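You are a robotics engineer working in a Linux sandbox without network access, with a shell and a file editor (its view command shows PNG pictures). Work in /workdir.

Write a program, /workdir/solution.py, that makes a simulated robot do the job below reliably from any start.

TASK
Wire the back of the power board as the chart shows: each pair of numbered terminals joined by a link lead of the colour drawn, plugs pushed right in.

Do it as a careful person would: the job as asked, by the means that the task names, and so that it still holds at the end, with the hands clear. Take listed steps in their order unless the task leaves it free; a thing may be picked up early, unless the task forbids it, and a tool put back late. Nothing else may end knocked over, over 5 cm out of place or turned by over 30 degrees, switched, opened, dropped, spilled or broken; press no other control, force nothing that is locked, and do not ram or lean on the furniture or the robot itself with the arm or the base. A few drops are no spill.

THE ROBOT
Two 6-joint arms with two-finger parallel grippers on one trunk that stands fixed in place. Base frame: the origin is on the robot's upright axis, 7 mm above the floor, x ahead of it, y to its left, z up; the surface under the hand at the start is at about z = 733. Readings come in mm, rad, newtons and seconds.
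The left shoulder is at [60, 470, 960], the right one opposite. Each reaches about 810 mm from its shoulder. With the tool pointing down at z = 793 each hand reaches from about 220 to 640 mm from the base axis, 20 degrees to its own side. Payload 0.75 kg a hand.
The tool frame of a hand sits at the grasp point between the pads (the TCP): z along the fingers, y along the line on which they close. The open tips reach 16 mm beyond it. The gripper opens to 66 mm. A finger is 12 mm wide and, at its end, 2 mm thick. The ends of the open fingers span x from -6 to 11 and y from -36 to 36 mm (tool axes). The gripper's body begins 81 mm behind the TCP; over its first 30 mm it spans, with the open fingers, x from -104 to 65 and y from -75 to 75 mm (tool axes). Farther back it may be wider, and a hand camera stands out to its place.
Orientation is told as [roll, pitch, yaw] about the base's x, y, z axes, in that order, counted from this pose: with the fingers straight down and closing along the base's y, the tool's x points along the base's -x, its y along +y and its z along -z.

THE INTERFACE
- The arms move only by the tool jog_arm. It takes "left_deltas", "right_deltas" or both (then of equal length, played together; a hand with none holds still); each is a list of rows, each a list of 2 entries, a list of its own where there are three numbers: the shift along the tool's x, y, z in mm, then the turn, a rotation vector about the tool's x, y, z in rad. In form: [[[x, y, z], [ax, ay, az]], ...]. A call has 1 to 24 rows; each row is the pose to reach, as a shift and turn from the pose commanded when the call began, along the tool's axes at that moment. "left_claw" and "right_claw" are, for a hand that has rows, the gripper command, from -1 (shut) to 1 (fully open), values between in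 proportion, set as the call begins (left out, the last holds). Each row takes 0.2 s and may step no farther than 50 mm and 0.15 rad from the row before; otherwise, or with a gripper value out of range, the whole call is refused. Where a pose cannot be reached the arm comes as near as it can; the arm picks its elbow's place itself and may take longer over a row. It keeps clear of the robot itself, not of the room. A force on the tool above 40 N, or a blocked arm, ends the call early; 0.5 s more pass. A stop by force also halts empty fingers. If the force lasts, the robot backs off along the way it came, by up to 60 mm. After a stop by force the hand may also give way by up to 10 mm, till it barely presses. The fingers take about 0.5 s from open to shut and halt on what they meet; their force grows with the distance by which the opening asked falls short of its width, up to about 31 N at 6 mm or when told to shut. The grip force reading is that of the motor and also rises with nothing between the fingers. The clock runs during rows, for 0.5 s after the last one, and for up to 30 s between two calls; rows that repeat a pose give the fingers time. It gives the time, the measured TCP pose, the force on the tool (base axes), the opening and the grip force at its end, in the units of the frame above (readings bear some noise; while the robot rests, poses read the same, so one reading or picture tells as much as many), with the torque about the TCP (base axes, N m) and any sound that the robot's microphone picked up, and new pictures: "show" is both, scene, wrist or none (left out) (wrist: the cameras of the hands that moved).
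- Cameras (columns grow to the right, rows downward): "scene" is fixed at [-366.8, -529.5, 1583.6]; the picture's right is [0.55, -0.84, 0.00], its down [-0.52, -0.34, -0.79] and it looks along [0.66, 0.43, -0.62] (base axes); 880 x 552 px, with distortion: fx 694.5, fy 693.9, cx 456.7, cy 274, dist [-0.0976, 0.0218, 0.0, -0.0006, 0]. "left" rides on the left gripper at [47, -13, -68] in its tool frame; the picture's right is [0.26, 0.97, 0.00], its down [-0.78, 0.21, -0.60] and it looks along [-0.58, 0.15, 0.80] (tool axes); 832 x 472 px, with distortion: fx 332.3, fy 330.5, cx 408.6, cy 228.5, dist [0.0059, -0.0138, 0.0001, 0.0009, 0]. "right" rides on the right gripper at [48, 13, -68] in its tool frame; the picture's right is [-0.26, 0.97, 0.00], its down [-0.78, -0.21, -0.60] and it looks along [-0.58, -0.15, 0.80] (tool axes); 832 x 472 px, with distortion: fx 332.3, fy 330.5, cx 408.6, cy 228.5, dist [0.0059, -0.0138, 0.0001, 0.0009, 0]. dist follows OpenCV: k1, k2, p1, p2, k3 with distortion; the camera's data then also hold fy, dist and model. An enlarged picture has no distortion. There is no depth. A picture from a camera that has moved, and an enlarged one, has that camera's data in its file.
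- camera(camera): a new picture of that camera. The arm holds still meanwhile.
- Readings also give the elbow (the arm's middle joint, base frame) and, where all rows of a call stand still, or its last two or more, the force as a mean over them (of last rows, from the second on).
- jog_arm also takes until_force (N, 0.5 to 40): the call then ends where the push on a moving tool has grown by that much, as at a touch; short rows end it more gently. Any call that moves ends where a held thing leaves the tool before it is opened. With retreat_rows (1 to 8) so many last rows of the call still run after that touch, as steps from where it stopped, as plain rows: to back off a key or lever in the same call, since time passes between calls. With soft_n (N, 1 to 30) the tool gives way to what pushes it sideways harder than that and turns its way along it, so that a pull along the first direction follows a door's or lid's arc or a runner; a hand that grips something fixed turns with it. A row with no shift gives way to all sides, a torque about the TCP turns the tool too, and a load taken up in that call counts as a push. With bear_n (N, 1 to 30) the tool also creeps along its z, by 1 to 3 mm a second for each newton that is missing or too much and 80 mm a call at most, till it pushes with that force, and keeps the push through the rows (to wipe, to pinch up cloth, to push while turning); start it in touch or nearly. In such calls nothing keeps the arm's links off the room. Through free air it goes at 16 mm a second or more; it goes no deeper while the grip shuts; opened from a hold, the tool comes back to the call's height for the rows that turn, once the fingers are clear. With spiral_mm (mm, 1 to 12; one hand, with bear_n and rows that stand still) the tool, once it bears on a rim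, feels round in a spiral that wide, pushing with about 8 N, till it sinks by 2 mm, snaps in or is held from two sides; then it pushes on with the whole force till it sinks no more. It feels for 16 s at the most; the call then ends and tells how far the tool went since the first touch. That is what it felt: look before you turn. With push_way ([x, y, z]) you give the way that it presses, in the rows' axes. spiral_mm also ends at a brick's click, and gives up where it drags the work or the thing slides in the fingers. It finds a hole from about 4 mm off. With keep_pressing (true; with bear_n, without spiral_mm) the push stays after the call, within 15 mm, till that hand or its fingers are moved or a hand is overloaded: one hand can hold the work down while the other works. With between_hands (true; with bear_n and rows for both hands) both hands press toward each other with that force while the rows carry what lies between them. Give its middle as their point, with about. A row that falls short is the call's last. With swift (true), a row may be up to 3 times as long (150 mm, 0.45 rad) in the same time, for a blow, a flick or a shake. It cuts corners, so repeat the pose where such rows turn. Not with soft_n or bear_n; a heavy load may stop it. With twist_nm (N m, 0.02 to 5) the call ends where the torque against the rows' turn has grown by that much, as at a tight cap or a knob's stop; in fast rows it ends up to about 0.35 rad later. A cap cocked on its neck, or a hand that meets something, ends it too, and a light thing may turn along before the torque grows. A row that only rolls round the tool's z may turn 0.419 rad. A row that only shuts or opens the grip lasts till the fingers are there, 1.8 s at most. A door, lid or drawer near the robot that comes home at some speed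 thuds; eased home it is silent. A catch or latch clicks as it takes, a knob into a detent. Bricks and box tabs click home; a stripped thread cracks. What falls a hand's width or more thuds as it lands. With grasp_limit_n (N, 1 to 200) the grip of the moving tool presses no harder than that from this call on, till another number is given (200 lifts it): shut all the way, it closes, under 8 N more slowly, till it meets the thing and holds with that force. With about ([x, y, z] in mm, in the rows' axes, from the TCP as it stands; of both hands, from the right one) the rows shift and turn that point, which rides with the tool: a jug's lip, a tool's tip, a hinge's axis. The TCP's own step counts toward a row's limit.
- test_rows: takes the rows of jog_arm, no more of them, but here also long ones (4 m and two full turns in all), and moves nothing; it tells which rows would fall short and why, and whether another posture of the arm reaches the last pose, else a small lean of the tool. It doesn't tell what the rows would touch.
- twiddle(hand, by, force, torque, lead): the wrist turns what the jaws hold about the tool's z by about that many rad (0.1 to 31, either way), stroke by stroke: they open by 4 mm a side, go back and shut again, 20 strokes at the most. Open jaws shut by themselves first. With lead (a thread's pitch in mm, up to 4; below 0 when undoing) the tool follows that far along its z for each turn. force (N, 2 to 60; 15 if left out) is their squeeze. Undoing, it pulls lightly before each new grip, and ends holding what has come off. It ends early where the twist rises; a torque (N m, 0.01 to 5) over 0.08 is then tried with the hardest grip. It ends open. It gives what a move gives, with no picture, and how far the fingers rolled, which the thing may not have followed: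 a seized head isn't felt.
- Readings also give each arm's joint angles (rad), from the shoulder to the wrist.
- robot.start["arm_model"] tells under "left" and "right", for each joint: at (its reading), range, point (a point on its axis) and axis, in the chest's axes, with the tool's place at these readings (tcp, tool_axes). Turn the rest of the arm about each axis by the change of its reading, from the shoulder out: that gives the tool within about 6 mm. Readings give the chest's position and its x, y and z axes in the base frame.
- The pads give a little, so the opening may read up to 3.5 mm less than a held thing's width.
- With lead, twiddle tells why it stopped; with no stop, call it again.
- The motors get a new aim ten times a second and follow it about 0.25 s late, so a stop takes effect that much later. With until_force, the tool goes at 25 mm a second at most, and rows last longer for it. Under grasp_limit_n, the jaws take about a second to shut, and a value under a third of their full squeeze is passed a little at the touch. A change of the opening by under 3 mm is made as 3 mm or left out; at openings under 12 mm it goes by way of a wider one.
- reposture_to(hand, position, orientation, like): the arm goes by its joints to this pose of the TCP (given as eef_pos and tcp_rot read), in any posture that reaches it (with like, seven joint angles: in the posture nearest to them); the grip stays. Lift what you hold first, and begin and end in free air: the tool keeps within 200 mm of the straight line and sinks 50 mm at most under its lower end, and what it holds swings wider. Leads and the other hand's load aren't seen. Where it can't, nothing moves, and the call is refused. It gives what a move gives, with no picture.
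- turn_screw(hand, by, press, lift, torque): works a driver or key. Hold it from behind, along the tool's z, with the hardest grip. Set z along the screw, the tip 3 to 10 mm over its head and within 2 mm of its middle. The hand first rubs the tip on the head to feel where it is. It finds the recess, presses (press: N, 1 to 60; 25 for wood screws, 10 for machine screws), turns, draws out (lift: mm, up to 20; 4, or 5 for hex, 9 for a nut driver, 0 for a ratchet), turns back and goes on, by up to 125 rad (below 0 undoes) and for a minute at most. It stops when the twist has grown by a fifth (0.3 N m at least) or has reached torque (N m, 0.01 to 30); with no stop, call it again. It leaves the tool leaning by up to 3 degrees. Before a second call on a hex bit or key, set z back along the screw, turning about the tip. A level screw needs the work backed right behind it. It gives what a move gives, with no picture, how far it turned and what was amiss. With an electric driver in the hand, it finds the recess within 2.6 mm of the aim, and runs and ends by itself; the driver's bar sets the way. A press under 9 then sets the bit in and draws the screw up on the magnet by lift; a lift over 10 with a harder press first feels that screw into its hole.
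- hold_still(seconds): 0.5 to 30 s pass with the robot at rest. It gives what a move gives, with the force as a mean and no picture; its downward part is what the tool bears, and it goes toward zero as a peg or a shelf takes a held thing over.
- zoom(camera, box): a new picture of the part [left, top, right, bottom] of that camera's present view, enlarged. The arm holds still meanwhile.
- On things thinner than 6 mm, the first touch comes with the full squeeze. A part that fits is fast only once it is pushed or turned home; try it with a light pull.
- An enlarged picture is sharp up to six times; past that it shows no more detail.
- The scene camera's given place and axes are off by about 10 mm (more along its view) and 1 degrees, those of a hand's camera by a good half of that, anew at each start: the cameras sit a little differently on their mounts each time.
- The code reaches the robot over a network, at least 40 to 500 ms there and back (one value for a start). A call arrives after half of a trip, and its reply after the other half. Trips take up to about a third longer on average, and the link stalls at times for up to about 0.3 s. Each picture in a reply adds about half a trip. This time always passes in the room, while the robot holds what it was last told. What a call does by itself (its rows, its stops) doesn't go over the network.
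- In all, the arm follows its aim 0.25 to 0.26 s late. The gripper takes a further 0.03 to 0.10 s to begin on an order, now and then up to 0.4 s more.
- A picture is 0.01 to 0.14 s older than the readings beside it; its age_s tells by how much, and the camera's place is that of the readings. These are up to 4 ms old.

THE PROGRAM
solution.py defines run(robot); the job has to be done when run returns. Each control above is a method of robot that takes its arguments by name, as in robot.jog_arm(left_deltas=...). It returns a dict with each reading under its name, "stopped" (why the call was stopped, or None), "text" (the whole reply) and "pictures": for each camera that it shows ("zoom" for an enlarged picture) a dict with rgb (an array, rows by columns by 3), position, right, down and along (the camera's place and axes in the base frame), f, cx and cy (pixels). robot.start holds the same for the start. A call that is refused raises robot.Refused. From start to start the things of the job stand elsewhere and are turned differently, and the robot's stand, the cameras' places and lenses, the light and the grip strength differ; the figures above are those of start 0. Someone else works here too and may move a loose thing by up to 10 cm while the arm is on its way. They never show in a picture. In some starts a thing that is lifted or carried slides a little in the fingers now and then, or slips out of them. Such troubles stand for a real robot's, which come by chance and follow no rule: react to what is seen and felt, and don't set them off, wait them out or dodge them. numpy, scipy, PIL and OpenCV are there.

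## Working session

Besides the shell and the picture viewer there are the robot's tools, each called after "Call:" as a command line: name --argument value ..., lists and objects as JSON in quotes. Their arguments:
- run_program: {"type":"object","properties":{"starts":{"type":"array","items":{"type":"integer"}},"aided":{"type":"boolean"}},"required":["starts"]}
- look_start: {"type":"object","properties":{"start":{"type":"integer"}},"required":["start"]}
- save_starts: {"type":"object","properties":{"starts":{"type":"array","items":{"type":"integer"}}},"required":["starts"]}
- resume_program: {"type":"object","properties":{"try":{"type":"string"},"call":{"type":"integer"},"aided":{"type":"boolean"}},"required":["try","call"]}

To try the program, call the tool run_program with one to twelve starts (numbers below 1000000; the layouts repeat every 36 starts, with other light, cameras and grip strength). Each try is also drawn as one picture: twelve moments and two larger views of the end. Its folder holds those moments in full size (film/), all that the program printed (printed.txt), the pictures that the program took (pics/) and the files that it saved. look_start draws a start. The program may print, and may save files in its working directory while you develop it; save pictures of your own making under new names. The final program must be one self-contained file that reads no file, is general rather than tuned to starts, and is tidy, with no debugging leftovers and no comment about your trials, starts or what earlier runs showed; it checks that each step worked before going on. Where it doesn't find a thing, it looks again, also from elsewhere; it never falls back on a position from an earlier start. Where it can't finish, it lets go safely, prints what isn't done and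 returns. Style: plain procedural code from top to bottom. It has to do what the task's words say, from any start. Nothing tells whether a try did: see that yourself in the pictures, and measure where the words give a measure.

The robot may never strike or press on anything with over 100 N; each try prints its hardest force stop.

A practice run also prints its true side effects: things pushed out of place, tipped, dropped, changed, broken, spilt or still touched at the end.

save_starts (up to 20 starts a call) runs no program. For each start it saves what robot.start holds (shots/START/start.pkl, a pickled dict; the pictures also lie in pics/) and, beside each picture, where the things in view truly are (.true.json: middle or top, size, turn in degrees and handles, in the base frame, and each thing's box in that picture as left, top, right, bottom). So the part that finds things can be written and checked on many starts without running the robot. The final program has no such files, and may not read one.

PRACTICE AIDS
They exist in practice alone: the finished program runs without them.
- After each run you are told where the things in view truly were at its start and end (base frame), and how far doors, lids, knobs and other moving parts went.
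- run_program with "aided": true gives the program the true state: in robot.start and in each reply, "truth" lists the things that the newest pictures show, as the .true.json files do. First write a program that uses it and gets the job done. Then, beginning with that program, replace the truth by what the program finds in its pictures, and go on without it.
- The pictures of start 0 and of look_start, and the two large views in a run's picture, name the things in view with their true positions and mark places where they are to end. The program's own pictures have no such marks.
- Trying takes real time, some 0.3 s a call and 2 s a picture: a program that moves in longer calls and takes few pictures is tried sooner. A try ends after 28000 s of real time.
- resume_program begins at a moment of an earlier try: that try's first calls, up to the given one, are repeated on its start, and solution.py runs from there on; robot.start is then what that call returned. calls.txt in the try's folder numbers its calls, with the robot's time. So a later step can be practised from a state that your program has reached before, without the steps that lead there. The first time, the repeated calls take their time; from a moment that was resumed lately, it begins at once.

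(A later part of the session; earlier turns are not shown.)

Call:
run_program --starts '[0,3,4,6,9,10,12,14,26,33,34,35]' --aided true

```text
start 0: the program ran to its end; ended at 124 s after 79 calls; force stops 0; side effects: none; picture: runs/052_start0/film.png
truly, at the start (base frame, mm): yellow link lead middle [507.0, 532.0, 735.0]; yellow link plug middle [480.0, 590.0, 738.0], turned 77.0 degrees; yellow link plug middle [414.0, 558.0, 738.0], turned 66.0 degrees; green link lead middle [372.0, 432.0, 747.0]; green link plug middle [234.0, 435.0, 750.0], turned 93.0 degrees; green link plug middle [296.0, 390.0, 750.0], turned 107.0 degrees; red link lead middle [331.0, 358.0, 747.0]; red link plug middle [264.0, 373.0, 750.0], turned 84.0 degrees; red link plug middle [256.0, 343.0, 750.0], turned 92.0 degrees; black link lead middle [369.0, 294.0, 747.0]; black link plug middle [252.0, 312.0, 750.0], turned 113.0 degrees; black link plug middle [266.0, 233.0, 750.0], turned 85.0 degrees; yellow link lead middle [414.0, -530.0, 735.0]; yellow link plug middle [360.0, -471.0, 738.0], turned 54.0 degrees; yellow link plug middle [341.0, -497.0, 738.0], turned 54.0 degrees; black link lead middle [342.0, -163.0, 747.0]
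truly, at the end (base frame, mm): yellow link lead middle [507.0, 532.0, 735.0]; yellow link plug middle [480.0, 590.0, 738.0], turned 77.0 degrees; yellow link plug middle [414.0, 558.0, 738.0], turned 66.0 degrees; green link lead middle [372.0, 432.0, 747.0]; green link plug middle [234.0, 435.0, 750.0], turned 93.0 degrees; green link plug middle [296.0, 390.0, 750.0], turned 107.0 degrees; red link lead middle [331.0, 358.0, 747.0]; red link plug middle [264.0, 373.0, 750.0], turned 84.0 degrees; red link plug middle [256.0, 343.0, 750.0], turned 92.0 degrees; black link lead middle [369.0, 294.0, 747.0]; black link plug middle [252.0, 312.0, 750.0], turned 113.0 degrees; black link plug middle [266.0, 233.0, 750.0], turned 85.0 degrees; yellow link lead middle [414.0, -530.0, 735.0]; yellow link plug middle [360.0, -471.0, 738.0], turned 54.0 degrees; yellow link plug middle [341.0, -497.0, 738.0], turned 54.0 degrees; black link lead middle [342.0, -163.0, 747.0]
none0.00 none0.00 none0.00 none0.00 none0.00 none0.00 the chart could not be read

start 3: the program ran to its end; ended at 141 s after 80 calls; force stops 0; side effects: none; picture: runs/052_start3/film.png
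truly, at the start (base frame, mm): yellow link lead middle [607.0, 560.0, 743.0]; yellow link plug middle [545.0, 600.0, 746.0], turned 67.0 degrees; yellow link plug middle [531.0, 588.0, 746.0], turned 66.0 degrees; green link lead middle [437.0, 401.0, 754.0]; green link plug middle [344.0, 421.0, 757.0], turned 94.0 degrees; green link plug middle [312.0, 407.0, 757.0], turned 101.0 degrees; red link lead middle [366.0, 360.0, 755.0]; red link plug middle [294.0, 328.0, 757.0], turned 137.0 degrees; red link plug middle [325.0, 320.0, 757.0], turned 98.0 degrees; black link lead middle [475.0, 285.0, 754.0]; black link plug middle [354.0, 282.0, 757.0], turned 97.0 degrees; black link plug middle [383.0, 239.0, 757.0], turned 120.0 degrees; yellow link lead middle [668.0, -512.0, 743.0]; yellow link plug middle [608.0, -467.0, 746.0], turned 83.0 degrees; yellow link plug middle [578.0, -526.0, 746.0], turned 88.0 degrees; black link lead middle [444.0, -171.0, 754.0]
truly, at the end (base frame, mm): yellow link lead middle [607.0, 560.0, 743.0]; yellow link plug middle [545.0, 600.0, 746.0], turned 67.0 degrees; yellow link plug middle [531.0, 588.0, 746.0], turned 66.0 degrees; green link lead middle [437.0, 401.0, 754.0]; green link plug middle [344.0, 421.0, 757.0], turned 94.0 degrees; green link plug middle [312.0, 407.0, 757.0], turned 101.0 degrees; red link lead middle [366.0, 360.0, 755.0]; red link plug middle [294.0, 328.0, 757.0], turned 137.0 degrees; red link plug middle [325.0, 320.0, 757.0], turned 98.0 degrees; black link lead middle [475.0, 285.0, 754.0]; black link plug middle [354.0, 282.0, 757.0], turned 97.0 degrees; black link plug middle [383.0, 239.0, 757.0], turned 120.0 degrees; yellow link lead middle [668.0, -512.0, 743.0]; yellow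 link plug middle [608.0, -467.0, 746.0], turned 83.0 degrees; yellow link plug middle [578.0, -526.0, 746.0], turned 88.0 degrees; black link lead middle [444.0, -171.0, 754.0]
0.85 0.83 0.82 0.74 0.74 0.74 the chart could not be read

start 4: the program ran to its end; ended at 126 s after 77 calls; force stops 0; side effects: none; picture: runs/052_start4/film.png
truly, at the start (base frame, mm): yellow link lead middle [708.0, 395.0, 738.0]; yellow link plug middle [669.0, 462.0, 741.0], turned 44.0 degrees; yellow link plug middle [613.0, 361.0, 741.0], turned 103.0 degrees; green link lead middle [446.0, 253.0, 750.0]; green link plug middle [327.0, 238.0, 752.0], turned 113.0 degrees; green link plug middle [344.0, 269.0, 752.0], turned 85.0 degrees; red link lead middle [425.0, 209.0, 750.0]; red link plug middle [347.0, 230.0, 752.0], turned 90.0 degrees; red link plug middle [368.0, 206.0, 752.0], turned 67.0 degrees; black link lead middle [512.0, 143.0, 749.0]; black link plug middle [400.0, 172.0, 752.0], turned 99.0 degrees; black link plug middle [400.0, 138.0, 752.0], turned 68.0 degrees; yellow link lead middle [493.0, -649.0, 738.0]; yellow link plug middle [389.0, -654.0, 741.0], turned 114.0 degrees; yellow link plug middle [467.0, -690.0, 741.0], turned 86.0 degrees; black link lead middle [526.0, -296.0, 749.0]
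truly, at the end (base frame, mm): yellow link lead middle [708.0, 395.0, 738.0]; yellow link plug middle [669.0, 462.0, 741.0], turned 44.0 degrees; yellow link plug middle [613.0, 361.0, 741.0], turned 103.0 degrees; green link lead middle [446.0, 253.0, 750.0]; green link plug middle [327.0, 238.0, 752.0], turned 113.0 degrees; green link plug middle [344.0, 269.0, 752.0], turned 85.0 degrees; red link lead middle [425.0, 209.0, 750.0]; red link plug middle [347.0, 230.0, 752.0], turned 90.0 degrees; red link plug middle [368.0, 206.0, 752.0], turned 67.0 degrees; black link lead middle [512.0, 143.0, 749.0]; black link plug middle [400.0, 172.0, 752.0], turned 99.0 degrees; black link plug middle [400.0, 138.0, 752.0], turned 68.0 degrees; yellow link lead middle [493.0, -649.0, 738.0]; yellow link plug middle [389.0, -654.0, 741.0], turned 114.0 degrees; yellow link plug middle [467.0, -690.0, 741.0], turned 86.0 degrees; black link lead middle [526.0, -296.0, 749.0]
WRONG0.11 WRONG0.14 WRONG0.02 WRONG0.39 WRONG0.17 WRONG-0.15 the chart could not be read

start 6: the program ran to its end; ended at 138 s after 93 calls; force stops 0; side effects: none; picture: runs/052_start6/film.png
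truly, at the start (base frame, mm): yellow link lead middle [649.0, 440.0, 744.0]; yellow link plug middle [548.0, 451.0, 747.0], turned 86.0 degrees; yellow link plug middle [618.0, 398.0, 747.0], turned 70.0 degrees; green link lead middle [444.0, 285.0, 757.0]; green link plug middle [377.0, 333.0, 759.0], turned 131.0 degrees; green link plug middle [333.0, 326.0, 759.0], turned 35.0 degrees; red link lead middle [427.0, 267.0, 756.0]; red link plug middle [346.0, 267.0, 759.0], turned 90.0 degrees; red link plug middle [377.0, 234.0, 759.0], turned 84.0 degrees; black link lead middle [446.0, 212.0, 757.0]; black link plug middle [330.0, 230.0, 759.0], turned 65.0 degrees; black link plug middle [363.0, 154.0, 759.0], turned 153.0 degrees; yellow link lead middle [362.0, -557.0, 744.0]; yellow link plug middle [284.0, -537.0, 747.0], turned 84.0 degrees; yellow link plug middle [283.0, -580.0, 747.0], turned 99.0 degrees; black link lead middle [410.0, -319.0, 756.0]
truly, at the end (base frame, mm): yellow link lead middle [649.0, 440.0, 744.0]; yellow link plug middle [548.0, 451.0, 747.0], turned 86.0 degrees; yellow link plug middle [618.0, 398.0, 747.0], turned 70.0 degrees; green link lead middle [444.0, 285.0, 757.0]; green link plug middle [377.0, 333.0, 759.0], turned 131.0 degrees; green link plug middle [333.0, 326.0, 759.0], turned 35.0 degrees; red link lead middle [427.0, 267.0, 756.0]; red link plug middle [346.0, 267.0, 759.0], turned 90.0 degrees; red link plug middle [377.0, 234.0, 759.0], turned 84.0 degrees; black link lead middle [446.0, 212.0, 757.0]; black link plug middle [330.0, 230.0, 759.0], turned 65.0 degrees; black link plug middle [363.0, 154.0, 759.0], turned 153.0 degrees; yellow link lead middle [362.0, -557.0, 744.0]; yellow link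 plug middle [284.0, -537.0, 747.0], turned 84.0 degrees; yellow link plug middle [283.0, -580.0, 747.0], turned 99.0 degrees; black link lead middle [410.0, -319.0, 756.0]
0.17 0.03 0.16 0.07 0.14 0.14 the chart could not be read

start 9: the program ran to its end; ended at 134 s after 92 calls; force stops 0; side effects: none; picture: runs/052_start9/film.png
truly, at the start (base frame, mm): yellow link lead middle [696.0, 550.0, 750.0]; yellow link plug middle [624.0, 516.0, 753.0], turned 126.0 degrees; yellow link plug middle [643.0, 490.0, 753.0], turned 126.0 degrees; green link lead middle [485.0, 307.0, 763.0]; green link plug middle [411.0, 337.0, 765.0], turned 63.0 degrees; green link plug middle [367.0, 357.0, 765.0], turned 58.0 degrees; red link lead middle [433.0, 283.0, 762.0]; red link plug middle [366.0, 308.0, 765.0], turned 83.0 degrees; red link plug middle [367.0, 276.0, 765.0], turned 115.0 degrees; black link lead middle [441.0, 207.0, 762.0]; black link plug middle [329.0, 224.0, 765.0], turned 38.0 degrees; black link plug middle [367.0, 128.0, 765.0], turned 105.0 degrees; yellow link lead middle [531.0, -642.0, 750.0]; yellow link plug middle [467.0, -594.0, 753.0], turned 65.0 degrees; yellow link plug middle [453.0, -623.0, 753.0], turned 65.0 degrees; black link lead middle [503.0, -300.0, 762.0]
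truly, at the end (base frame, mm): yellow link lead middle [696.0, 550.0, 750.0]; yellow link plug middle [624.0, 516.0, 753.0], turned 126.0 degrees; yellow link plug middle [643.0, 490.0, 753.0], turned 126.0 degrees; green link lead middle [485.0, 307.0, 763.0]; green link plug middle [411.0, 337.0, 765.0], turned 63.0 degrees; green link plug middle [367.0, 357.0, 765.0], turned 58.0 degrees; red link lead middle [433.0, 283.0, 762.0]; red link plug middle [366.0, 308.0, 765.0], turned 83.0 degrees; red link plug middle [367.0, 276.0, 765.0], turned 115.0 degrees; black link lead middle [441.0, 207.0, 762.0]; black link plug middle [329.0, 224.0, 765.0], turned 38.0 degrees; black link plug middle [367.0, 128.0, 765.0], turned 105.0 degrees; yellow link lead middle [531.0, -642.0, 750.0]; yellow link plug middle [467.0, -594.0, 753.0], turned 65.0 degrees; yellow link plug middle [453.0, -623.0, 753.0], turned 65.0 degrees; black link lead middle [503.0, -300.0, 762.0]
0.91 0.92 0.91 0.91 0.91 0.04 the chart could not be read

start 10: the program ran to its end; ended at 159 s after 94 calls; force stops 0; side effects: none; picture: runs/052_start10/film.png
truly, at the start (base frame, mm): yellow link lead middle [619.0, 622.0, 749.0]; yellow link plug middle [543.0, 617.0, 749.0], turned 86.0 degrees; yellow link plug middle [543.0, 627.0, 749.0], turned 83.0 degrees; green link lead middle [502.0, 411.0, 758.0]; green link plug middle [414.0, 428.0, 760.0], turned 28.0 degrees; green link plug middle [405.0, 390.0, 761.0], turned 88.0 degrees; red link lead middle [436.0, 328.0, 758.0]; red link plug middle [382.0, 380.0, 760.0], turned 72.0 degrees; red link plug middle [368.0, 333.0, 760.0], turned 45.0 degrees; black link lead middle [476.0, 319.0, 758.0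]; black link plug middle [385.0, 244.0, 760.0], turned 100.0 degrees; black link plug middle [387.0, 282.0, 760.0], turned 93.0 degrees; yellow link lead middle [618.0, -491.0, 746.0]; yellow link plug middle [557.0, -441.0, 749.0], turned 62.0 degrees; yellow link plug middle [542.0, -469.0, 749.0], turned 62.0 degrees; black link lead middle [520.0, -102.0, 757.0]
truly, at the end (base frame, mm): yellow link lead middle [619.0, 622.0, 749.0]; yellow link plug middle [543.0, 617.0, 749.0], turned 86.0 degrees; yellow link plug middle [543.0, 627.0, 749.0], turned 83.0 degrees; green link lead middle [502.0, 411.0, 758.0]; green link plug middle [414.0, 428.0, 760.0], turned 28.0 degrees; green link plug middle [405.0, 390.0, 761.0], turned 88.0 degrees; red link lead middle [436.0, 328.0, 758.0]; red link plug middle [382.0, 380.0, 760.0], turned 72.0 degrees; red link plug middle [368.0, 333.0, 760.0], turned 45.0 degrees; black link lead middle [476.0, 319.0, 758.0]; black link plug middle [385.0, 244.0, 760.0], turned 100.0 degrees; black link plug middle [387.0, 282.0, 760.0], turned 93.0 degrees; yellow link lead middle [618.0, -491.0, 746.0]; yellow link plug middle [557.0, -441.0, 749.0], turned 62.0 degrees; yellow link plug middle [542.0, -469.0, 749.0], turned 62.0 degrees; black link lead middle [520.0, -102.0, 757.0]
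0.75 0.80 0.79 -0.02 none0.00 0.83 the chart could not be read

start 12: the program ran to its end; ended at 134 s after 80 calls; force stops 0; side effects: none; picture: runs/052_start12/film.png
truly, at the start (base frame, mm): yellow link lead middle [353.0, 694.0, 734.0]; yellow link plug middle [271.0, 676.0, 737.0], turned 133.0 degrees; yellow link plug middle [325.0, 608.0, 737.0], turned 147.0 degrees; green link lead middle [365.0, 385.0, 748.0]; green link plug middle [305.0, 446.0, 749.0], turned 27.0 degrees; green link plug middle [250.0, 441.0, 749.0], turned 80.0 degrees; red link lead middle [327.0, 370.0, 746.0]; red link plug middle [237.0, 418.0, 749.0], turned 61.0 degrees; red link plug middle [300.0, 347.0, 749.0], turned 62.0 degrees; black link lead middle [349.0, 292.0, 746.0]; black link plug middle [239.0, 333.0, 749.0], turned 29.0 degrees; black link plug middle [277.0, 280.0, 749.0], turned 22.0 degrees; yellow link lead middle [415.0, -490.0, 734.0]; yellow link plug middle [333.0, -466.0, 737.0], turned 99.0 degrees; yellow link plug middle [350.0, -515.0, 737.0], turned 60.0 degrees; black link lead middle [419.0, -173.0, 746.0]
truly, at the end (base frame, mm): yellow link lead middle [353.0, 694.0, 734.0]; yellow link plug middle [271.0, 676.0, 737.0], turned 133.0 degrees; yellow link plug middle [325.0, 608.0, 737.0], turned 147.0 degrees; green link lead middle [365.0, 385.0, 748.0]; green link plug middle [305.0, 446.0, 749.0], turned 27.0 degrees; green link plug middle [250.0, 441.0, 749.0], turned 80.0 degrees; red link lead middle [327.0, 370.0, 746.0]; red link plug middle [237.0, 418.0, 749.0], turned 61.0 degrees; red link plug middle [300.0, 347.0, 749.0], turned 62.0 degrees; black link lead middle [349.0, 292.0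, 746.0]; black link plug middle [239.0, 333.0, 749.0], turned 29.0 degrees; black link plug middle [277.0, 280.0, 749.0], turned 22.0 degrees; yellow link lead middle [415.0, -490.0, 734.0]; yellow link plug middle [350.0, -515.0, 737.0], turned 60.0 degrees; black link lead middle [419.0, -173.0, 746.0]; black link plug middle [346.0, -158.0, 749.0], turned 92.0 degrees
0.91 0.91 0.90 0.92 0.92 0.94 the chart could not be read

start 14: the program ran to its end; ended at 161 s after 92 calls; force stops 0; side effects: none; picture: runs/052_start14/film.png
truly, at the start (base frame, mm): yellow link lead middle [705.0, 356.0, 733.0]; yellow link plug middle [638.0, 393.0, 736.0], turned 65.0 degrees; yellow link plug middle [625.0, 364.0, 736.0], turned 65.0 degrees; green link lead middle [529.0, 215.0, 744.0]; green link plug middle [425.0, 239.0, 747.0], turned 99.0 degrees; red link lead middle [464.0, 188.0, 745.0]; red link plug middle [395.0, 209.0, 748.0], turned 86.0 degrees; red link plug middle [392.0, 178.0, 748.0], turned 86.0 degrees; black link lead middle [503.0, 134.0, 744.0]; black link plug middle [389.0, 140.0, 748.0], turned 88.0 degrees; black link plug middle [387.0, 109.0, 748.0], turned 88.0 degrees; yellow link lead middle [523.0, -602.0, 733.0]; yellow link plug middle [450.0, -633.0, 736.0], turned 124.0 degrees; yellow link plug middle [468.0, -659.0, 736.0], turned 124.0 degrees; black link lead middle [452.0, -362.0, 746.0]; black link plug middle [349.0, -301.0, 748.0], turned 119.0 degrees
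truly, at the end (base frame, mm): yellow link lead middle [705.0, 356.0, 733.0]; yellow link plug middle [638.0, 393.0, 736.0], turned 65.0 degrees; yellow link plug middle [625.0, 364.0, 736.0], turned 65.0 degrees; green link lead middle [529.0, 215.0, 744.0]; green link plug middle [437.0, 285.0, 748.0], turned 44.0 degrees; green link plug middle [425.0, 239.0, 747.0], turned 99.0 degrees; red link lead middle [464.0, 188.0, 745.0]; red link plug middle [395.0, 209.0, 748.0], turned 86.0 degrees; red link plug middle [392.0, 178.0, 748.0], turned 86.0 degrees; black link lead middle [503.0, 134.0, 744.0]; black link plug middle [389.0, 140.0, 748.0], turned 88.0 degrees; black link plug middle [387.0, 109.0, 748.0], turned 88.0 degrees; yellow link lead middle [523.0, -602.0, 733.0]; yellow link plug middle [450.0, -633.0, 736.0], turned 124.0 degrees; yellow link plug middle [468.0, -659.0, 736.0], turned 124.0 degrees; black link lead middle [452.0, -362.0, 746.0]
0.04 0.04 0.22 WRONG0.18 none0.00 0.91 the chart could not be read

start 26: the program ran to its end; ended at 121 s after 79 calls; force stops 0; side effects: none; picture: runs/052_start26/film.png
truly, at the start (base frame, mm): yellow link lead middle [602.0, 524.0, 752.0]; yellow link plug middle [519.0, 528.0, 754.0], turned 102.0 degrees; yellow link plug middle [532.0, 499.0, 754.0], turned 81.0 degrees; green link lead middle [533.0, 389.0, 763.0]; green link plug middle [404.0, 415.0, 766.0], turned 96.0 degrees; green link plug middle [446.0, 379.0, 766.0], turned 53.0 degrees; red link lead middle [493.0, 299.0, 763.0]; red link plug middle [466.0, 324.0, 766.0], turned 87.0 degrees; red link plug middle [399.0, 316.0, 766.0], turned 78.0 degrees; black link lead middle [521.0,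 238.0, 763.0]; black link plug middle [413.0, 280.0, 766.0], turned 83.0 degrees; black link plug middle [400.0, 214.0, 766.0], turned 85.0 degrees; yellow link lead middle [670.0, -574.0, 752.0]; yellow link plug middle [640.0, -497.0, 754.0], turned 37.0 degrees; yellow link plug middle [609.0, -525.0, 754.0], turned 32.0 degrees; black link lead middle [458.0, -220.0, 764.0]
truly, at the end (base frame, mm): yellow link lead middle [602.0, 524.0, 752.0]; green link lead middle [533.0, 389.0, 763.0]; green link plug middle [404.0, 415.0, 766.0], turned 96.0 degrees; green link plug middle [446.0, 379.0, 766.0], turned 53.0 degrees; red link lead middle [493.0, 299.0, 763.0]; red link plug middle [466.0, 324.0, 766.0], turned 87.0 degrees; red link plug middle [399.0, 316.0, 766.0], turned 78.0 degrees; black link lead middle [521.0, 238.0, 763.0]; black link plug middle [413.0, 280.0, 766.0], turned 83.0 degrees; black link plug middle [400.0, 214.0, 766.0], turned 85.0 degrees; yellow link lead middle [670.0, -574.0, 752.0]; yellow link plug middle [640.0, -497.0, 754.0], turned 37.0 degrees; yellow link plug middle [609.0, -525.0, 754.0], turned 32.0 degrees; black link lead middle [458.0, -220.0, 764.0]; black link plug middle [352.0, -120.0, 766.0], turned 46.0 degrees; black link plug middle [387.0, -213.0, 766.0], turned 21.0 degrees
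0.87 0.85 0.86 0.78 0.79 0.78 the chart could not be read

start 33: the program ran to its end; ended at 107 s after 77 calls; force stops 0; side effects: none; picture: runs/052_start33/film.png
truly, at the start (base frame, mm): yellow link lead middle [717.0, 398.0, 742.0]; yellow link plug middle [634.0, 404.0, 745.0], turned 106.0 degrees; yellow link plug middle [676.0, 315.0, 745.0], turned 147.0 degrees; green link lead middle [457.0, 260.0, 753.0]; green link plug middle [347.0, 296.0, 756.0], turned 83.0 degrees; green link plug middle [345.0, 266.0, 756.0], turned 84.0 degrees; red link lead middle [446.0, 196.0, 754.0]; red link plug middle [383.0, 234.0, 756.0], turned 96.0 degrees; red link plug middle [380.0, 191.0, 756.0], turned 68.0 degrees; black link lead middle [450.0, 142.0, 753.0]; black link plug middle [337.0, 165.0, 756.0], turned 86.0 degrees; black link plug middle [335.0, 136.0, 756.0], turned 86.0 degrees; yellow link lead middle [450.0, -563.0, 742.0]; yellow link plug middle [369.0, -561.0, 745.0], turned 111.0 degrees; yellow link plug middle [380.0, -588.0, 745.0], turned 90.0 degrees; black link lead middle [382.0, -313.0, 753.0]
truly, at the end (base frame, mm): yellow link lead middle [717.0, 398.0, 742.0]; yellow link plug middle [634.0, 404.0, 745.0], turned 106.0 degrees; yellow link plug middle [676.0, 315.0, 745.0], turned 147.0 degrees; green link lead middle [457.0, 260.0, 753.0]; green link plug middle [347.0, 296.0, 756.0], turned 83.0 degrees; green link plug middle [345.0, 266.0, 756.0], turned 84.0 degrees; red link lead middle [446.0, 196.0, 754.0]; red link plug middle [383.0, 234.0, 756.0], turned 96.0 degrees; red link plug middle [380.0, 191.0, 756.0], turned 68.0 degrees; black link lead middle [450.0, 142.0,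 753.0]; black link plug middle [337.0, 165.0, 756.0], turned 86.0 degrees; black link plug middle [335.0, 136.0, 756.0], turned 86.0 degrees; yellow link lead middle [450.0, -563.0, 742.0]; yellow link plug middle [369.0, -561.0, 745.0], turned 111.0 degrees; yellow link plug middle [380.0, -588.0, 745.0], turned 90.0 degrees; black link lead middle [382.0, -313.0, 753.0]
0.20 0.11 0.32 -0.40 0.09 -0.27 the chart could not be read

start 34: the program ran to its end; ended at 156 s after 92 calls; force stops 0; side effects: none; picture: runs/052_start34/film.png
truly, at the start (base frame, mm): yellow link lead middle [555.0, 489.0, 744.0]; yellow link plug middle [477.0, 543.0, 747.0], turned 43.0 degrees; yellow link plug middle [512.0, 503.0, 748.0], turned 27.0 degrees; green link lead middle [434.0, 273.0, 758.0]; green link plug middle [330.0, 348.0, 759.0], turned 80.0 degrees; green link plug middle [369.0, 324.0, 760.0], turned 19.0 degrees; red link lead middle [385.0, 244.0, 757.0]; red link plug middle [327.0, 277.0, 759.0], turned 88.0 degrees; red link plug middle [311.0, 208.0, 759.0], turned 128.0 degrees; black link lead middle [458.0, 214.0, 758.0]; black link plug middle [348.0, 200.0, 760.0], turned 92.0 degrees; black link plug middle [360.0, 170.0, 759.0], turned 133.0 degrees; yellow link lead middle [498.0, -598.0, 744.0]; yellow link plug middle [452.0, -532.0, 747.0], turned 47.0 degrees; yellow link plug middle [430.0, -556.0, 747.0], turned 47.0 degrees; black link lead middle [425.0, -264.0, 757.0]
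truly, at the end (base frame, mm): yellow link lead middle [555.0, 489.0, 744.0]; yellow link plug middle [477.0, 543.0, 747.0], turned 43.0 degrees; yellow link plug middle [512.0, 503.0, 748.0], turned 27.0 degrees; green link lead middle [434.0, 273.0, 758.0]; green link plug middle [330.0, 348.0, 759.0], turned 80.0 degrees; green link plug middle [369.0, 324.0, 760.0], turned 19.0 degrees; red link lead middle [385.0, 244.0, 757.0]; red link plug middle [327.0, 277.0, 759.0], turned 88.0 degrees; red link plug middle [311.0, 208.0, 759.0], turned 128.0 degrees; black link lead middle [458.0, 214.0, 758.0]; black link plug middle [348.0, 200.0, 760.0], turned 92.0 degrees; black link plug middle [360.0, 170.0, 759.0], turned 133.0 degrees; yellow link lead middle [498.0, -598.0, 744.0]; yellow link plug middle [452.0, -532.0, 747.0], turned 47.0 degrees; yellow link plug middle [430.0, -556.0, 747.0], turned 47.0 degrees; black link lead middle [425.0, -264.0, 757.0]
0.85 0.86 0.85 0.87 0.83 0.85 the chart could not be read

start 35: the program ran to its end; ended at 145 s after 78 calls; force stops 0; side effects: none; picture: runs/052_start35/film.png
truly, at the start (base frame, mm): yellow link lead middle [587.0, 573.0, 742.0]; yellow link plug middle [503.0, 601.0, 744.0], turned 62.0 degrees; yellow link plug middle [525.0, 558.0, 744.0], turned 69.0 degrees; green link lead middle [570.0, 336.0, 753.0]; green link plug middle [478.0, 364.0, 756.0], turned 81.0 degrees; green link plug middle [448.0, 353.0, 756.0], turned 77.0 degrees; red link lead middle [499.0, 260.0, 754.0]; red link plug middle [495.0, 329.0, 756.0], turned 32.0 degrees; red link plug middle [414.0, 282.0, 756.0], turned 77.0 degrees; black link lead middle [535.0, 200.0, 753.0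]; black link plug middle [430.0, 253.0, 756.0], turned 76.0 degrees; black link plug middle [420.0, 194.0, 756.0], turned 57.0 degrees; yellow link lead middle [612.0, -590.0, 742.0]; yellow link plug middle [564.0, -527.0, 744.0], turned 49.0 degrees; yellow link plug middle [543.0, -551.0, 744.0], turned 48.0 degrees; black link lead middle [473.0, -210.0, 753.0]
truly, at the end (base frame, mm): yellow link lead middle [587.0, 573.0, 742.0]; yellow link plug middle [503.0, 601.0, 744.0], turned 62.0 degrees; yellow link plug middle [525.0, 558.0, 744.0], turned 69.0 degrees; green link lead middle [570.0, 336.0, 753.0]; green link plug middle [478.0, 364.0, 756.0], turned 81.0 degrees; green link plug middle [448.0, 353.0, 756.0], turned 77.0 degrees; red link lead middle [499.0, 260.0, 754.0]; red link plug middle [495.0, 329.0, 756.0], turned 32.0 degrees; red link plug middle [414.0, 282.0, 756.0], turned 77.0 degrees; black link lead middle [535.0, 200.0, 753.0]; black link plug middle [430.0, 253.0, 756.0], turned 76.0 degrees; black link plug middle [420.0, 194.0, 756.0], turned 57.0 degrees; yellow link lead middle [612.0, -590.0, 742.0]; yellow link plug middle [564.0, -527.0, 744.0], turned 49.0 degrees; yellow link plug middle [543.0, -551.0, 744.0], turned 48.0 degrees; black link lead middle [473.0, -210.0, 753.0]
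0.90 0.91 0.90 0.89 0.91 0.89 the chart could not be read
```

```bash
cd /workdir && ls && wc -l src/* && cat src/i_chart.py && cat src/a_head.py && cat src/j_job.py
```

```text
build.py
dev
dm.py
ed.py
hd.py
hov.py
ld.py
lg.py
ml.py
mm.py
montage.py
mp.py
pics
pm.py
runs
shots
sl.sh
solution.py
src
st.py
st2.py
start0
t1.py
t10.py
t11.py
t12.py
t13.py
t2.py
t20.py
t21.py
t22.py
t23.py
t24.py
t25.py
t26.py
t27.py
t28.py
t29.py
t3.py
t30.py
t31.py
t32.py
t33.py
t34.py
t35.py
t36.py
t4.py
t40.py
t41.py
t42.py
t43.py
t44.py
t45.py
t46.py
t47.py
t48.py
t5.py
t50.py
t51.py
t52.py
t53.py
t54.py
t55.py
t56.py
t57.py
t58.py
t59.py
t6.py
t60.py
t61.py
t62.py
t63.py
t64.py
t65.py
t66.py
t7.py
t8.py
t9.py
tmp
   59 src/a_head.py
   88 src/b_kin.py
  172 src/c_motion.py
  296 src/d_board.py
  320 src/e_plugs.py
   82 src/f_room.py
  268 src/g_pick.py
  352 src/h_fit.py
   70 src/i_chart.py
  189 src/j_job.py
 1896 total
# ---------------------------------------------------------------- the chart

def ink(rgb, size):
    """How dark or coloured each pixel is against the white around it, from 0 to 1."""
    least = cv2.GaussianBlur(rgb.astype(np.float32), (0, 0), 0.7).min(2) + 10
    return 1 - least / cv2.morphologyEx(least, cv2.MORPH_CLOSE, np.ones((size, size), np.uint8))


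def glyph(patch):
    """A printed number, cut to its outline and brought to one size and strength."""
    x, y, width, height = cv2.boundingRect(np.uint8(patch >= 0.55 * patch.max()))
    shape = cv2.GaussianBlur(cv2.resize(patch[y:y + height, x:x + width], (24, 24)), (0, 0), 1.0)
    return unit((shape - shape.mean()).ravel() + 1e-9)


def find_legend(view):
    """The legend's entries, each a swatch and its text, cut upright out of a picture; none unless all are seen."""
    sheet = np.mgrid[-340:340, -140:140].T @ [(0, -1, 0), (-0.4, 0, -0.92)]
    pixels = np.float32(project(view, from_board(LEGEND + sheet)))
    solid = cv2.morphologyEx(ink(cv2.remap(view.rgb, pixels, None, cv2.INTER_LINEAR), 41), cv2.MORPH_OPEN, disc(9))
    _, _, stats, middles = cv2.connectedComponentsWithStats(np.uint8(solid > 0.35))
    blobs = middles[(stats[:, cv2.CC_STAT_AREA] > 200) & (stats[:, cv2.CC_STAT_AREA] < 1000)]
    for first, below, last in itertools.permutations(blobs, 3):
        along, down = (last - first) / 3, below - first
        if np.linalg.norm(along - [85, 0]) > 45 or np.linalg.norm(down - [0, 37]) > 20:
            continue
        gaps = np.linalg.norm((first + SWATCHES @ [along, down])[:, None] - blobs, axis=2)
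        if gaps.min(1).max() < 20:
            H = cv2.findHomography(SWATCHES, sample(pixels, blobs[None, gaps.argmin(1)]))[0]
            entry = np.mgrid[0:0.88:0.005, -0.4:0.4:0.0125].T
            return [cv2.remap(view.rgb, cv2.perspectiveTransform(np.float32(at + entry), H), None, cv2.INTER_CUBIC)
                    for at in SWATCHES]
    return []


def read_legend(view):
    """The links that a picture of the legend lists, and how well the least certain number matches its terminal's."""
    colours, numbers = [], []
    for entry in find_legend(view):
        red, green, blue = np.log(entry[24:40, :8].mean((0, 1)) + 12) - np.log(np.percentile(entry, 70, (0, 1)) + 12)
        colours.append("red" if red - green > 0.5 else "green" if green - red > 0.3 else
                       "yellow" if green - blue > 0.4 else "black")
        text = ink(entry, 45)[:, 24:]
        columns = np.nonzero(text.max(0) >= 0.55 * text.max())[0]
        words = np.split(columns, np.sort(np.argsort(np.diff(columns))[-2:]) + 1)
        numbers += [glyph(text[:, word[0]:word[-1] + 1]) for word in (words[0], words[-1])]
    if not colours:
        return [], 0
    match = np.transpose([numbers @ glyph(np.median(patches, 0)) if patches else np.ones(14) for patches in W.labels])
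    words, terminals = linear_sum_assignment(-match)
    return list(zip(colours, *(terminals.reshape(-1, 2).T + 1).tolist())), match[words, terminals].min()


def read_chart():
    """The chart's links in the order of work: short leads before long ones, and from the far side to the near."""
    def turn(link):
        ends = SOCKETS[np.array(link[1:]) - 1]
        return link[0] in LONG_COLOURS, np.linalg.norm(ends[0] - ends[1]) > 150, -ends[:, 0].sum()

    near = nearest_hand(W.board[:3])
    for hand, (x, z, tilt) in itertools.product((near, OTHER[near]), ((-10, 180, 0.72), (10, 220, 0.58), (-40, 170, 0.85))):
        take_turn(hand)
        R = attitude(W.board[3] - 0.15 * SIDE[hand], tilt)
        travel(hand, *lifted(hand, from_board([x, 0, z]), R, 0), level(100), width=66)
        links, match = read_legend(look_at(hand, from_board(LEGEND), 170))
        if match > 0.6:
            return sorted(links, key=turn)
    raise Trouble("the chart could not be read")


"""Wire the power board with link leads as its chart shows.

The board's sockets serve as a calibration target for both arms and hand cameras.  The links are
read from the chart's legend.  Each plug is picked up from above, swivelled in the fingers until it
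points out of them, and pushed into its socket.  Lengths are in mm and angles in rad.
"""
import itertools
from types import SimpleNamespace

import cv2
import numpy as np
from scipy import ndimage
from scipy.optimize import least_squares, linear_sum_assignment
from scipy.spatial.transform import Rotation

HANDS = ("left", "right")
SIDE = {"left": 1, "right": -1}
OTHER = {"left": "right", "right": "left"}
UP = np.array([0.0, 0.0, 1.0])

COLOURS = ("red", "yellow", "black", "green")
LONG_COLOURS = ("black", "green")  # these leads reach from end to end of the board
SWATCHES = np.array([divmod(k, 2) for k in range(7)], float)  # column and row of the entries in the chart's legend

# Terminals 1 to 14 on the board: x away from the robot, y to its left, at nominal size.
SOCKETS = np.array([(28, 131), (0, 131), (-28, 131), (16, 78), (-16, 78), (-28, 22), (0, 22), (28, 22),
                    (16, -34), (-16, -34), (22, -92), (-22, -92), (22, -130), (-22, -130)], float)

TABLE, MAT = -52.0, -40.0  # levels under the terminals
TABLE_EDGE = -230.0
LEGEND = np.array([205.0, 0.0, 0.0])  # about where the chart's legend stands, behind the board
# The mat, four corner stops, the plate and five blocks: least and most x, least and most y, and the top.
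BOXES = ((-160, 95, -440, 400, MAT), (-73, -39, 143, 177, -30), (-73, -39, -164, -130, -30), (39, 73, 143, 177, -30),
         (39, 73, -164, -130, -30), (-63, 63, -153, 167, -23), (-42, 42, -140, -60, 0), (-31, 31, -45, -5, 0),
         (-42, 42, 11, 51, 0), (-31, 31, 67, 107, 0), (-42, 42, 119, 159, 0))
STOPS = {"left": (-68, 141.5, -36.2), "right": (-68, -128.5, -36.2)}  # where a pin bears on a front corner stop
PIN, BODY, TAIL, RADIUS = 14.0, 26.0, 10.0, 5.0  # a plug at nominal size
SURE = 0.38  # the score over which a plug in a picture is beyond doubt
HOPELESS = 20.0  # the cost from which a grasp is not tried

UPPER_ARM, FOREARM, HAND = np.array([60.0, 0.0, 300.0]), 300.0, 199.7
SPAN = 596.0  # from the shoulder to the wrist, at the most
TOOL_AXES = np.array([[0.0, 0.0, 1.0], [0.0, 1.0, 0.0], [-1.0, 0.0, 0.0]])
JOINT_LOW = np.array([-3.0, -1.7, 0.55, -2.9, 0.25, -2.9])
JOINT_HIGH = np.array([3.0, 1.17, 3.0, 2.9, 2.1, 2.9])
FINGERTIP = np.array([3.4, 0.0, 16.0])  # between the ends of the fingers, in the tool's frame
GRIP = np.array([3.4, 0.0, 11.2])  # where the fingers hold a plug
STIFFNESS = np.array([68.0, 260.0, 250.0, 70.0, 150.0, 30.0])  # N m per rad
DEAD_BAND = np.array([2.8, 1.4, 7.3, 2.3, 3.2, 3.2]) / 1000
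LOADED_BAND = np.array([0, 26.5, 0, 0, 0, 0]) / 1e6  # more dead band for each mm of the hand's lever
SAG = np.array([0, 42.5, 24.3, 106, 37.3, 0]) / 1e6  # for each mm of that lever

W = SimpleNamespace()  # what is known of the robot and the work in this run


class Trouble(Exception):
    """A step did not work out."""


# ---------------------------------------------------------------- the job

def search_spots():
    """Places to look at, beside the board first."""
    places = ((-110, 280), (0, 510), (-120, 80), (0, 80), (30, 290), (-110, 540), (130, 450), (30, 650))
    return [from_board([x, side * y, MAT]) for x, y in places for side in (1, -1)]


def take_stock():
    """Note where the leads' plugs lie beside the board, by colour and side."""
    for hand in reversed(HANDS):
        for spot in search_spots()[HANDS.index(hand):4:2]:
            view = survey(hand, spot)
            for colour in COLOURS:
                if (colour, hand) not in W.stock:
                    plugs = [plug for plug in loose_plugs(view, colour, 2, lambda place: 0.45) if plug.score > 0.3]
                    if plugs:
                        W.stock[colour, hand] = np.array([middle(plug) for plug in plugs])


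def choose_lead(colour, *numbers):
    """The lead for a link, with the order of its two sockets and the hand for each."""
    long = colour in LONG_COLOURS
    far = {hand: max(distance(hand, socket_at(n)) for n in numbers) for hand in HANDS}
    from_stop = {hand: min(np.linalg.norm(SOCKETS[n - 1] - STOPS[hand][:2]) for n in numbers) for hand in HANDS}
    hand = min((h for h in HANDS if long or from_stop[h] < 190),
               key=lambda h: max(far[h], 640) + 40 * ((colour, h) not in W.stock) + 0.1 * from_stop[h])
    ends = [(n, nearest_hand(socket_at(n)) if long and distance(hand, socket_at(n)) > 660 else hand)
            for n in sorted(numbers, key=lambda n: np.linalg.norm(SOCKETS[n - 1] - STOPS[hand][:2]))]
    if long and (colour, ends[0][1]) not in W.stock:
        ends.reverse()
    side = ends[0][1] if (colour, ends[0][1]) in W.stock else OTHER[ends[0][1]]
    place = np.mean(W.stock.pop((colour, side), [lane_spot(hand, 0)]), 0)
    return SimpleNamespace(colour=colour, long=long, ends=ends, place=place)


def search(lead):
    """The handiest loose plug of a lead: near where it was last, else wherever it may have got to.

    Gives the plug, the hand for it, and whether it has to be towed out of where it lies.
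    """
    others = [place for (colour, _), places in W.stock.items() if colour == lead.colour for place in places]
    tether = 430 if lead.long else 260

    def beyond(place):
        return np.linalg.norm(place - socket_at(lead.anchor)) - tether if lead.anchor else 0

    def doubt(place):
        away = np.linalg.norm(place - lead.place)
        foreign = beyond(place) > 0 or any(np.linalg.norm(place - other) < min(away, 150) for other in others)
        return foreign + min(away / 1000, 0.2)

    spots = sorted((spot for spot in search_spots() if beyond(spot) < 70), key=lambda s: np.linalg.norm(s - lead.place))
    choices = []
    for count, spot in enumerate([lead.place] + spots):
        view = survey(lead.hand if distance(lead.hand, spot) < 620 else nearest_hand(spot), spot)
        for plug in loose_plugs(view, lead.colour, 1 if lead.anchor and len(lead.tried) < 2 else 2, doubt):
            failures = sum(np.linalg.norm((plug.base - place)[:2]) < 8 for place in lead.tried)
            for hand in HANDS:
                if distance(hand, plug.base) < 760:
                    cost, unsure = plan_grasp(hand, plug).cost, plug.score < SURE
                    stuck = not unsure and distance(hand, plug.base) < 640 and (cost > 15 or failures in (2, 4))
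                    cost = ((min(cost, 15) if stuck else cost) + 3 * failures + 4 * (hand != lead.hand)
                            + 3 * max(0.5 - plug.score, 0) + 12 * unsure)
                    choices.append((unsure or failures > 4, cost, plug, hand, stuck))
        choices.sort(key=lambda choice: choice[:2])
        if choices and choices[0][1] < (12 if lead.anchor else 8.5) + 3 * count:
            break
    if not choices:
        raise Trouble("no loose %s plug was found" % lead.colour)
    return choices[0][2:]


def stage(hand, lead, number):
    """Lay the held plug in front of the board for the hand that is to fit it."""
    side = SIDE[lead.hand]
    spot = lane_spot(lead.hand, SOCKETS[(lead.anchor or number) - 1, 1] if hand == lead.hand else -300 * side)
    while hand != lead.hand and side * spot[1] < 0:
        spot = lane_spot(lead.hand, to_board(spot)[1] + 10 * side)
    if not lead.anchor and not lead.long:
        trail_down(hand, spot + 110 * SIDE[hand] * heading(W.board[3] + np.pi / 2), spot)
    lead.place, W.stagings = spot, W.stagings + (hand == lead.hand)
    put_down(hand, spot)


def fit_plug(lead, number):
    """One try at getting a plug of a lead into a socket."""
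    plug, hand, stuck = search(lead)
    lead.place = middle(plug) if plug.score > SURE else lead.place
    lead.tried.append(plug.base)
    if stuck:
        lead.place = lane_spot(hand, SOCKETS[(lead.anchor or number) - 1, 1])
        tow(hand, plug, lead.place)
        return
    if not pick(hand, plug) or hand != lead.hand:
        stage(hand, lead, number)
        return
    trailing = not lead.anchor and not lead.long
    if trailing:
        lead.place = lane_spot(hand, (STOPS[hand][1] + SOCKETS[number - 1, 1]) / 2 - 50 * SIDE[hand])
        trail_down(hand, lead.place, from_board(STOPS[hand]))
    held = point_out(hand, lead.colour, number)
    seat(hand, number, *insert(hand, held, number, 18 if trailing else 50))


def let_go(y):
    """After a mishap, put down what is still held near a y on the board and get clear; tells where, if anywhere."""
    spot, hand = None, max(HANDS, key=lambda hand: np.linalg.norm(pose(hand)[0] - parking(hand)))
    try:
        relax(hand)
        if 1.2 < opening(hand) < 12 and not W.engaged and rise(hand, level(60)):
            spot = lane_spot(hand, y)
            put_down(hand, spot)
    except Trouble as trouble:
        print("While putting a plug down:", trouble)
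    try:
        withdraw(hand)
    except Trouble as trouble:
        print("While getting clear:", trouble)
    return spot


def check_place(hand):
    """Make sure that the board still lies between its corner stops, while enough rings are bare to tell."""
    for y in (0, 60 * SIDE[hand]):
        rings = find_rings(survey(hand, from_board([-70, y, 0])), W.board[:3] - [120, 240, 0], (960, 480), 0.5)
        if len(W.fitted) > 8 or np.any(np.linalg.norm(rings[:, None] - from_board(SOCKETS), axis=2) < 5):
            return
    raise Trouble("the board has left its place")


def wire(lead):
    """Fit those of a lead's plugs that are not right in yet."""
    for number, lead.hand in lead.ends:
        lead.anchor, lead.tried = next((n for n, _ in lead.ends if n != number and n in W.fitted), None), []
        revisits = W.stagings = 0
        for _ in range(10):
            if number in W.home | W.proud or (number in W.pressed and revisits > 1):
                break
            try:
                if number in W.fitted:
                    revisits += number in W.pressed
                    revisit(lead.hand, number)
                else:
                    fit_plug(lead, number)
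            except Trouble as trouble:
                print("Socket %d: %s" % (number, trouble))
                spot = let_go(SOCKETS[(lead.anchor or number) - 1, 1])
                lead.place, W.mishaps = lead.place if spot is None else spot, W.mishaps + 1
                if W.mishaps > 24:
                    raise Trouble("too much went wrong")
                check_place(lead.hand)
        if number not in W.fitted:
            return


def check_board():
    """Look over the board for sockets that have lost their plugs."""
    for hand in HANDS:
        survey(hand, from_board([-45, 70 * SIDE[hand], 0]))
        view = look_at(hand, from_board([0, 70 * SIDE[hand], 0]), 100)
        for number in W.fitted:
            if is_bare(view, number):
                print("Socket %d is empty again" % number)
                W.home.discard(number)


def run(robot):
    begin(robot)
    links, leads = [], []
    try:
        calibrate()
        links = read_chart()
        take_stock()
        for link in links:
            leads.append(choose_lead(*link))
            wire(leads[-1])
        check_board()
        W.proud.clear()
        for lead in leads:
            wire(lead)
        for hand in HANDS:
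            take_turn(hand)
    except Trouble as trouble:
        print("Stopped:", trouble)
    for title, done in (("Plugged in:", True), ("Not done:", False)):
        names = ["%d to %d (%s)" % (a, b, colour) for colour, a, b in links if ({a, b} <= W.home) == done]
        if names or not (links or done):
            print(title, ", ".join(names) or "all links")
```

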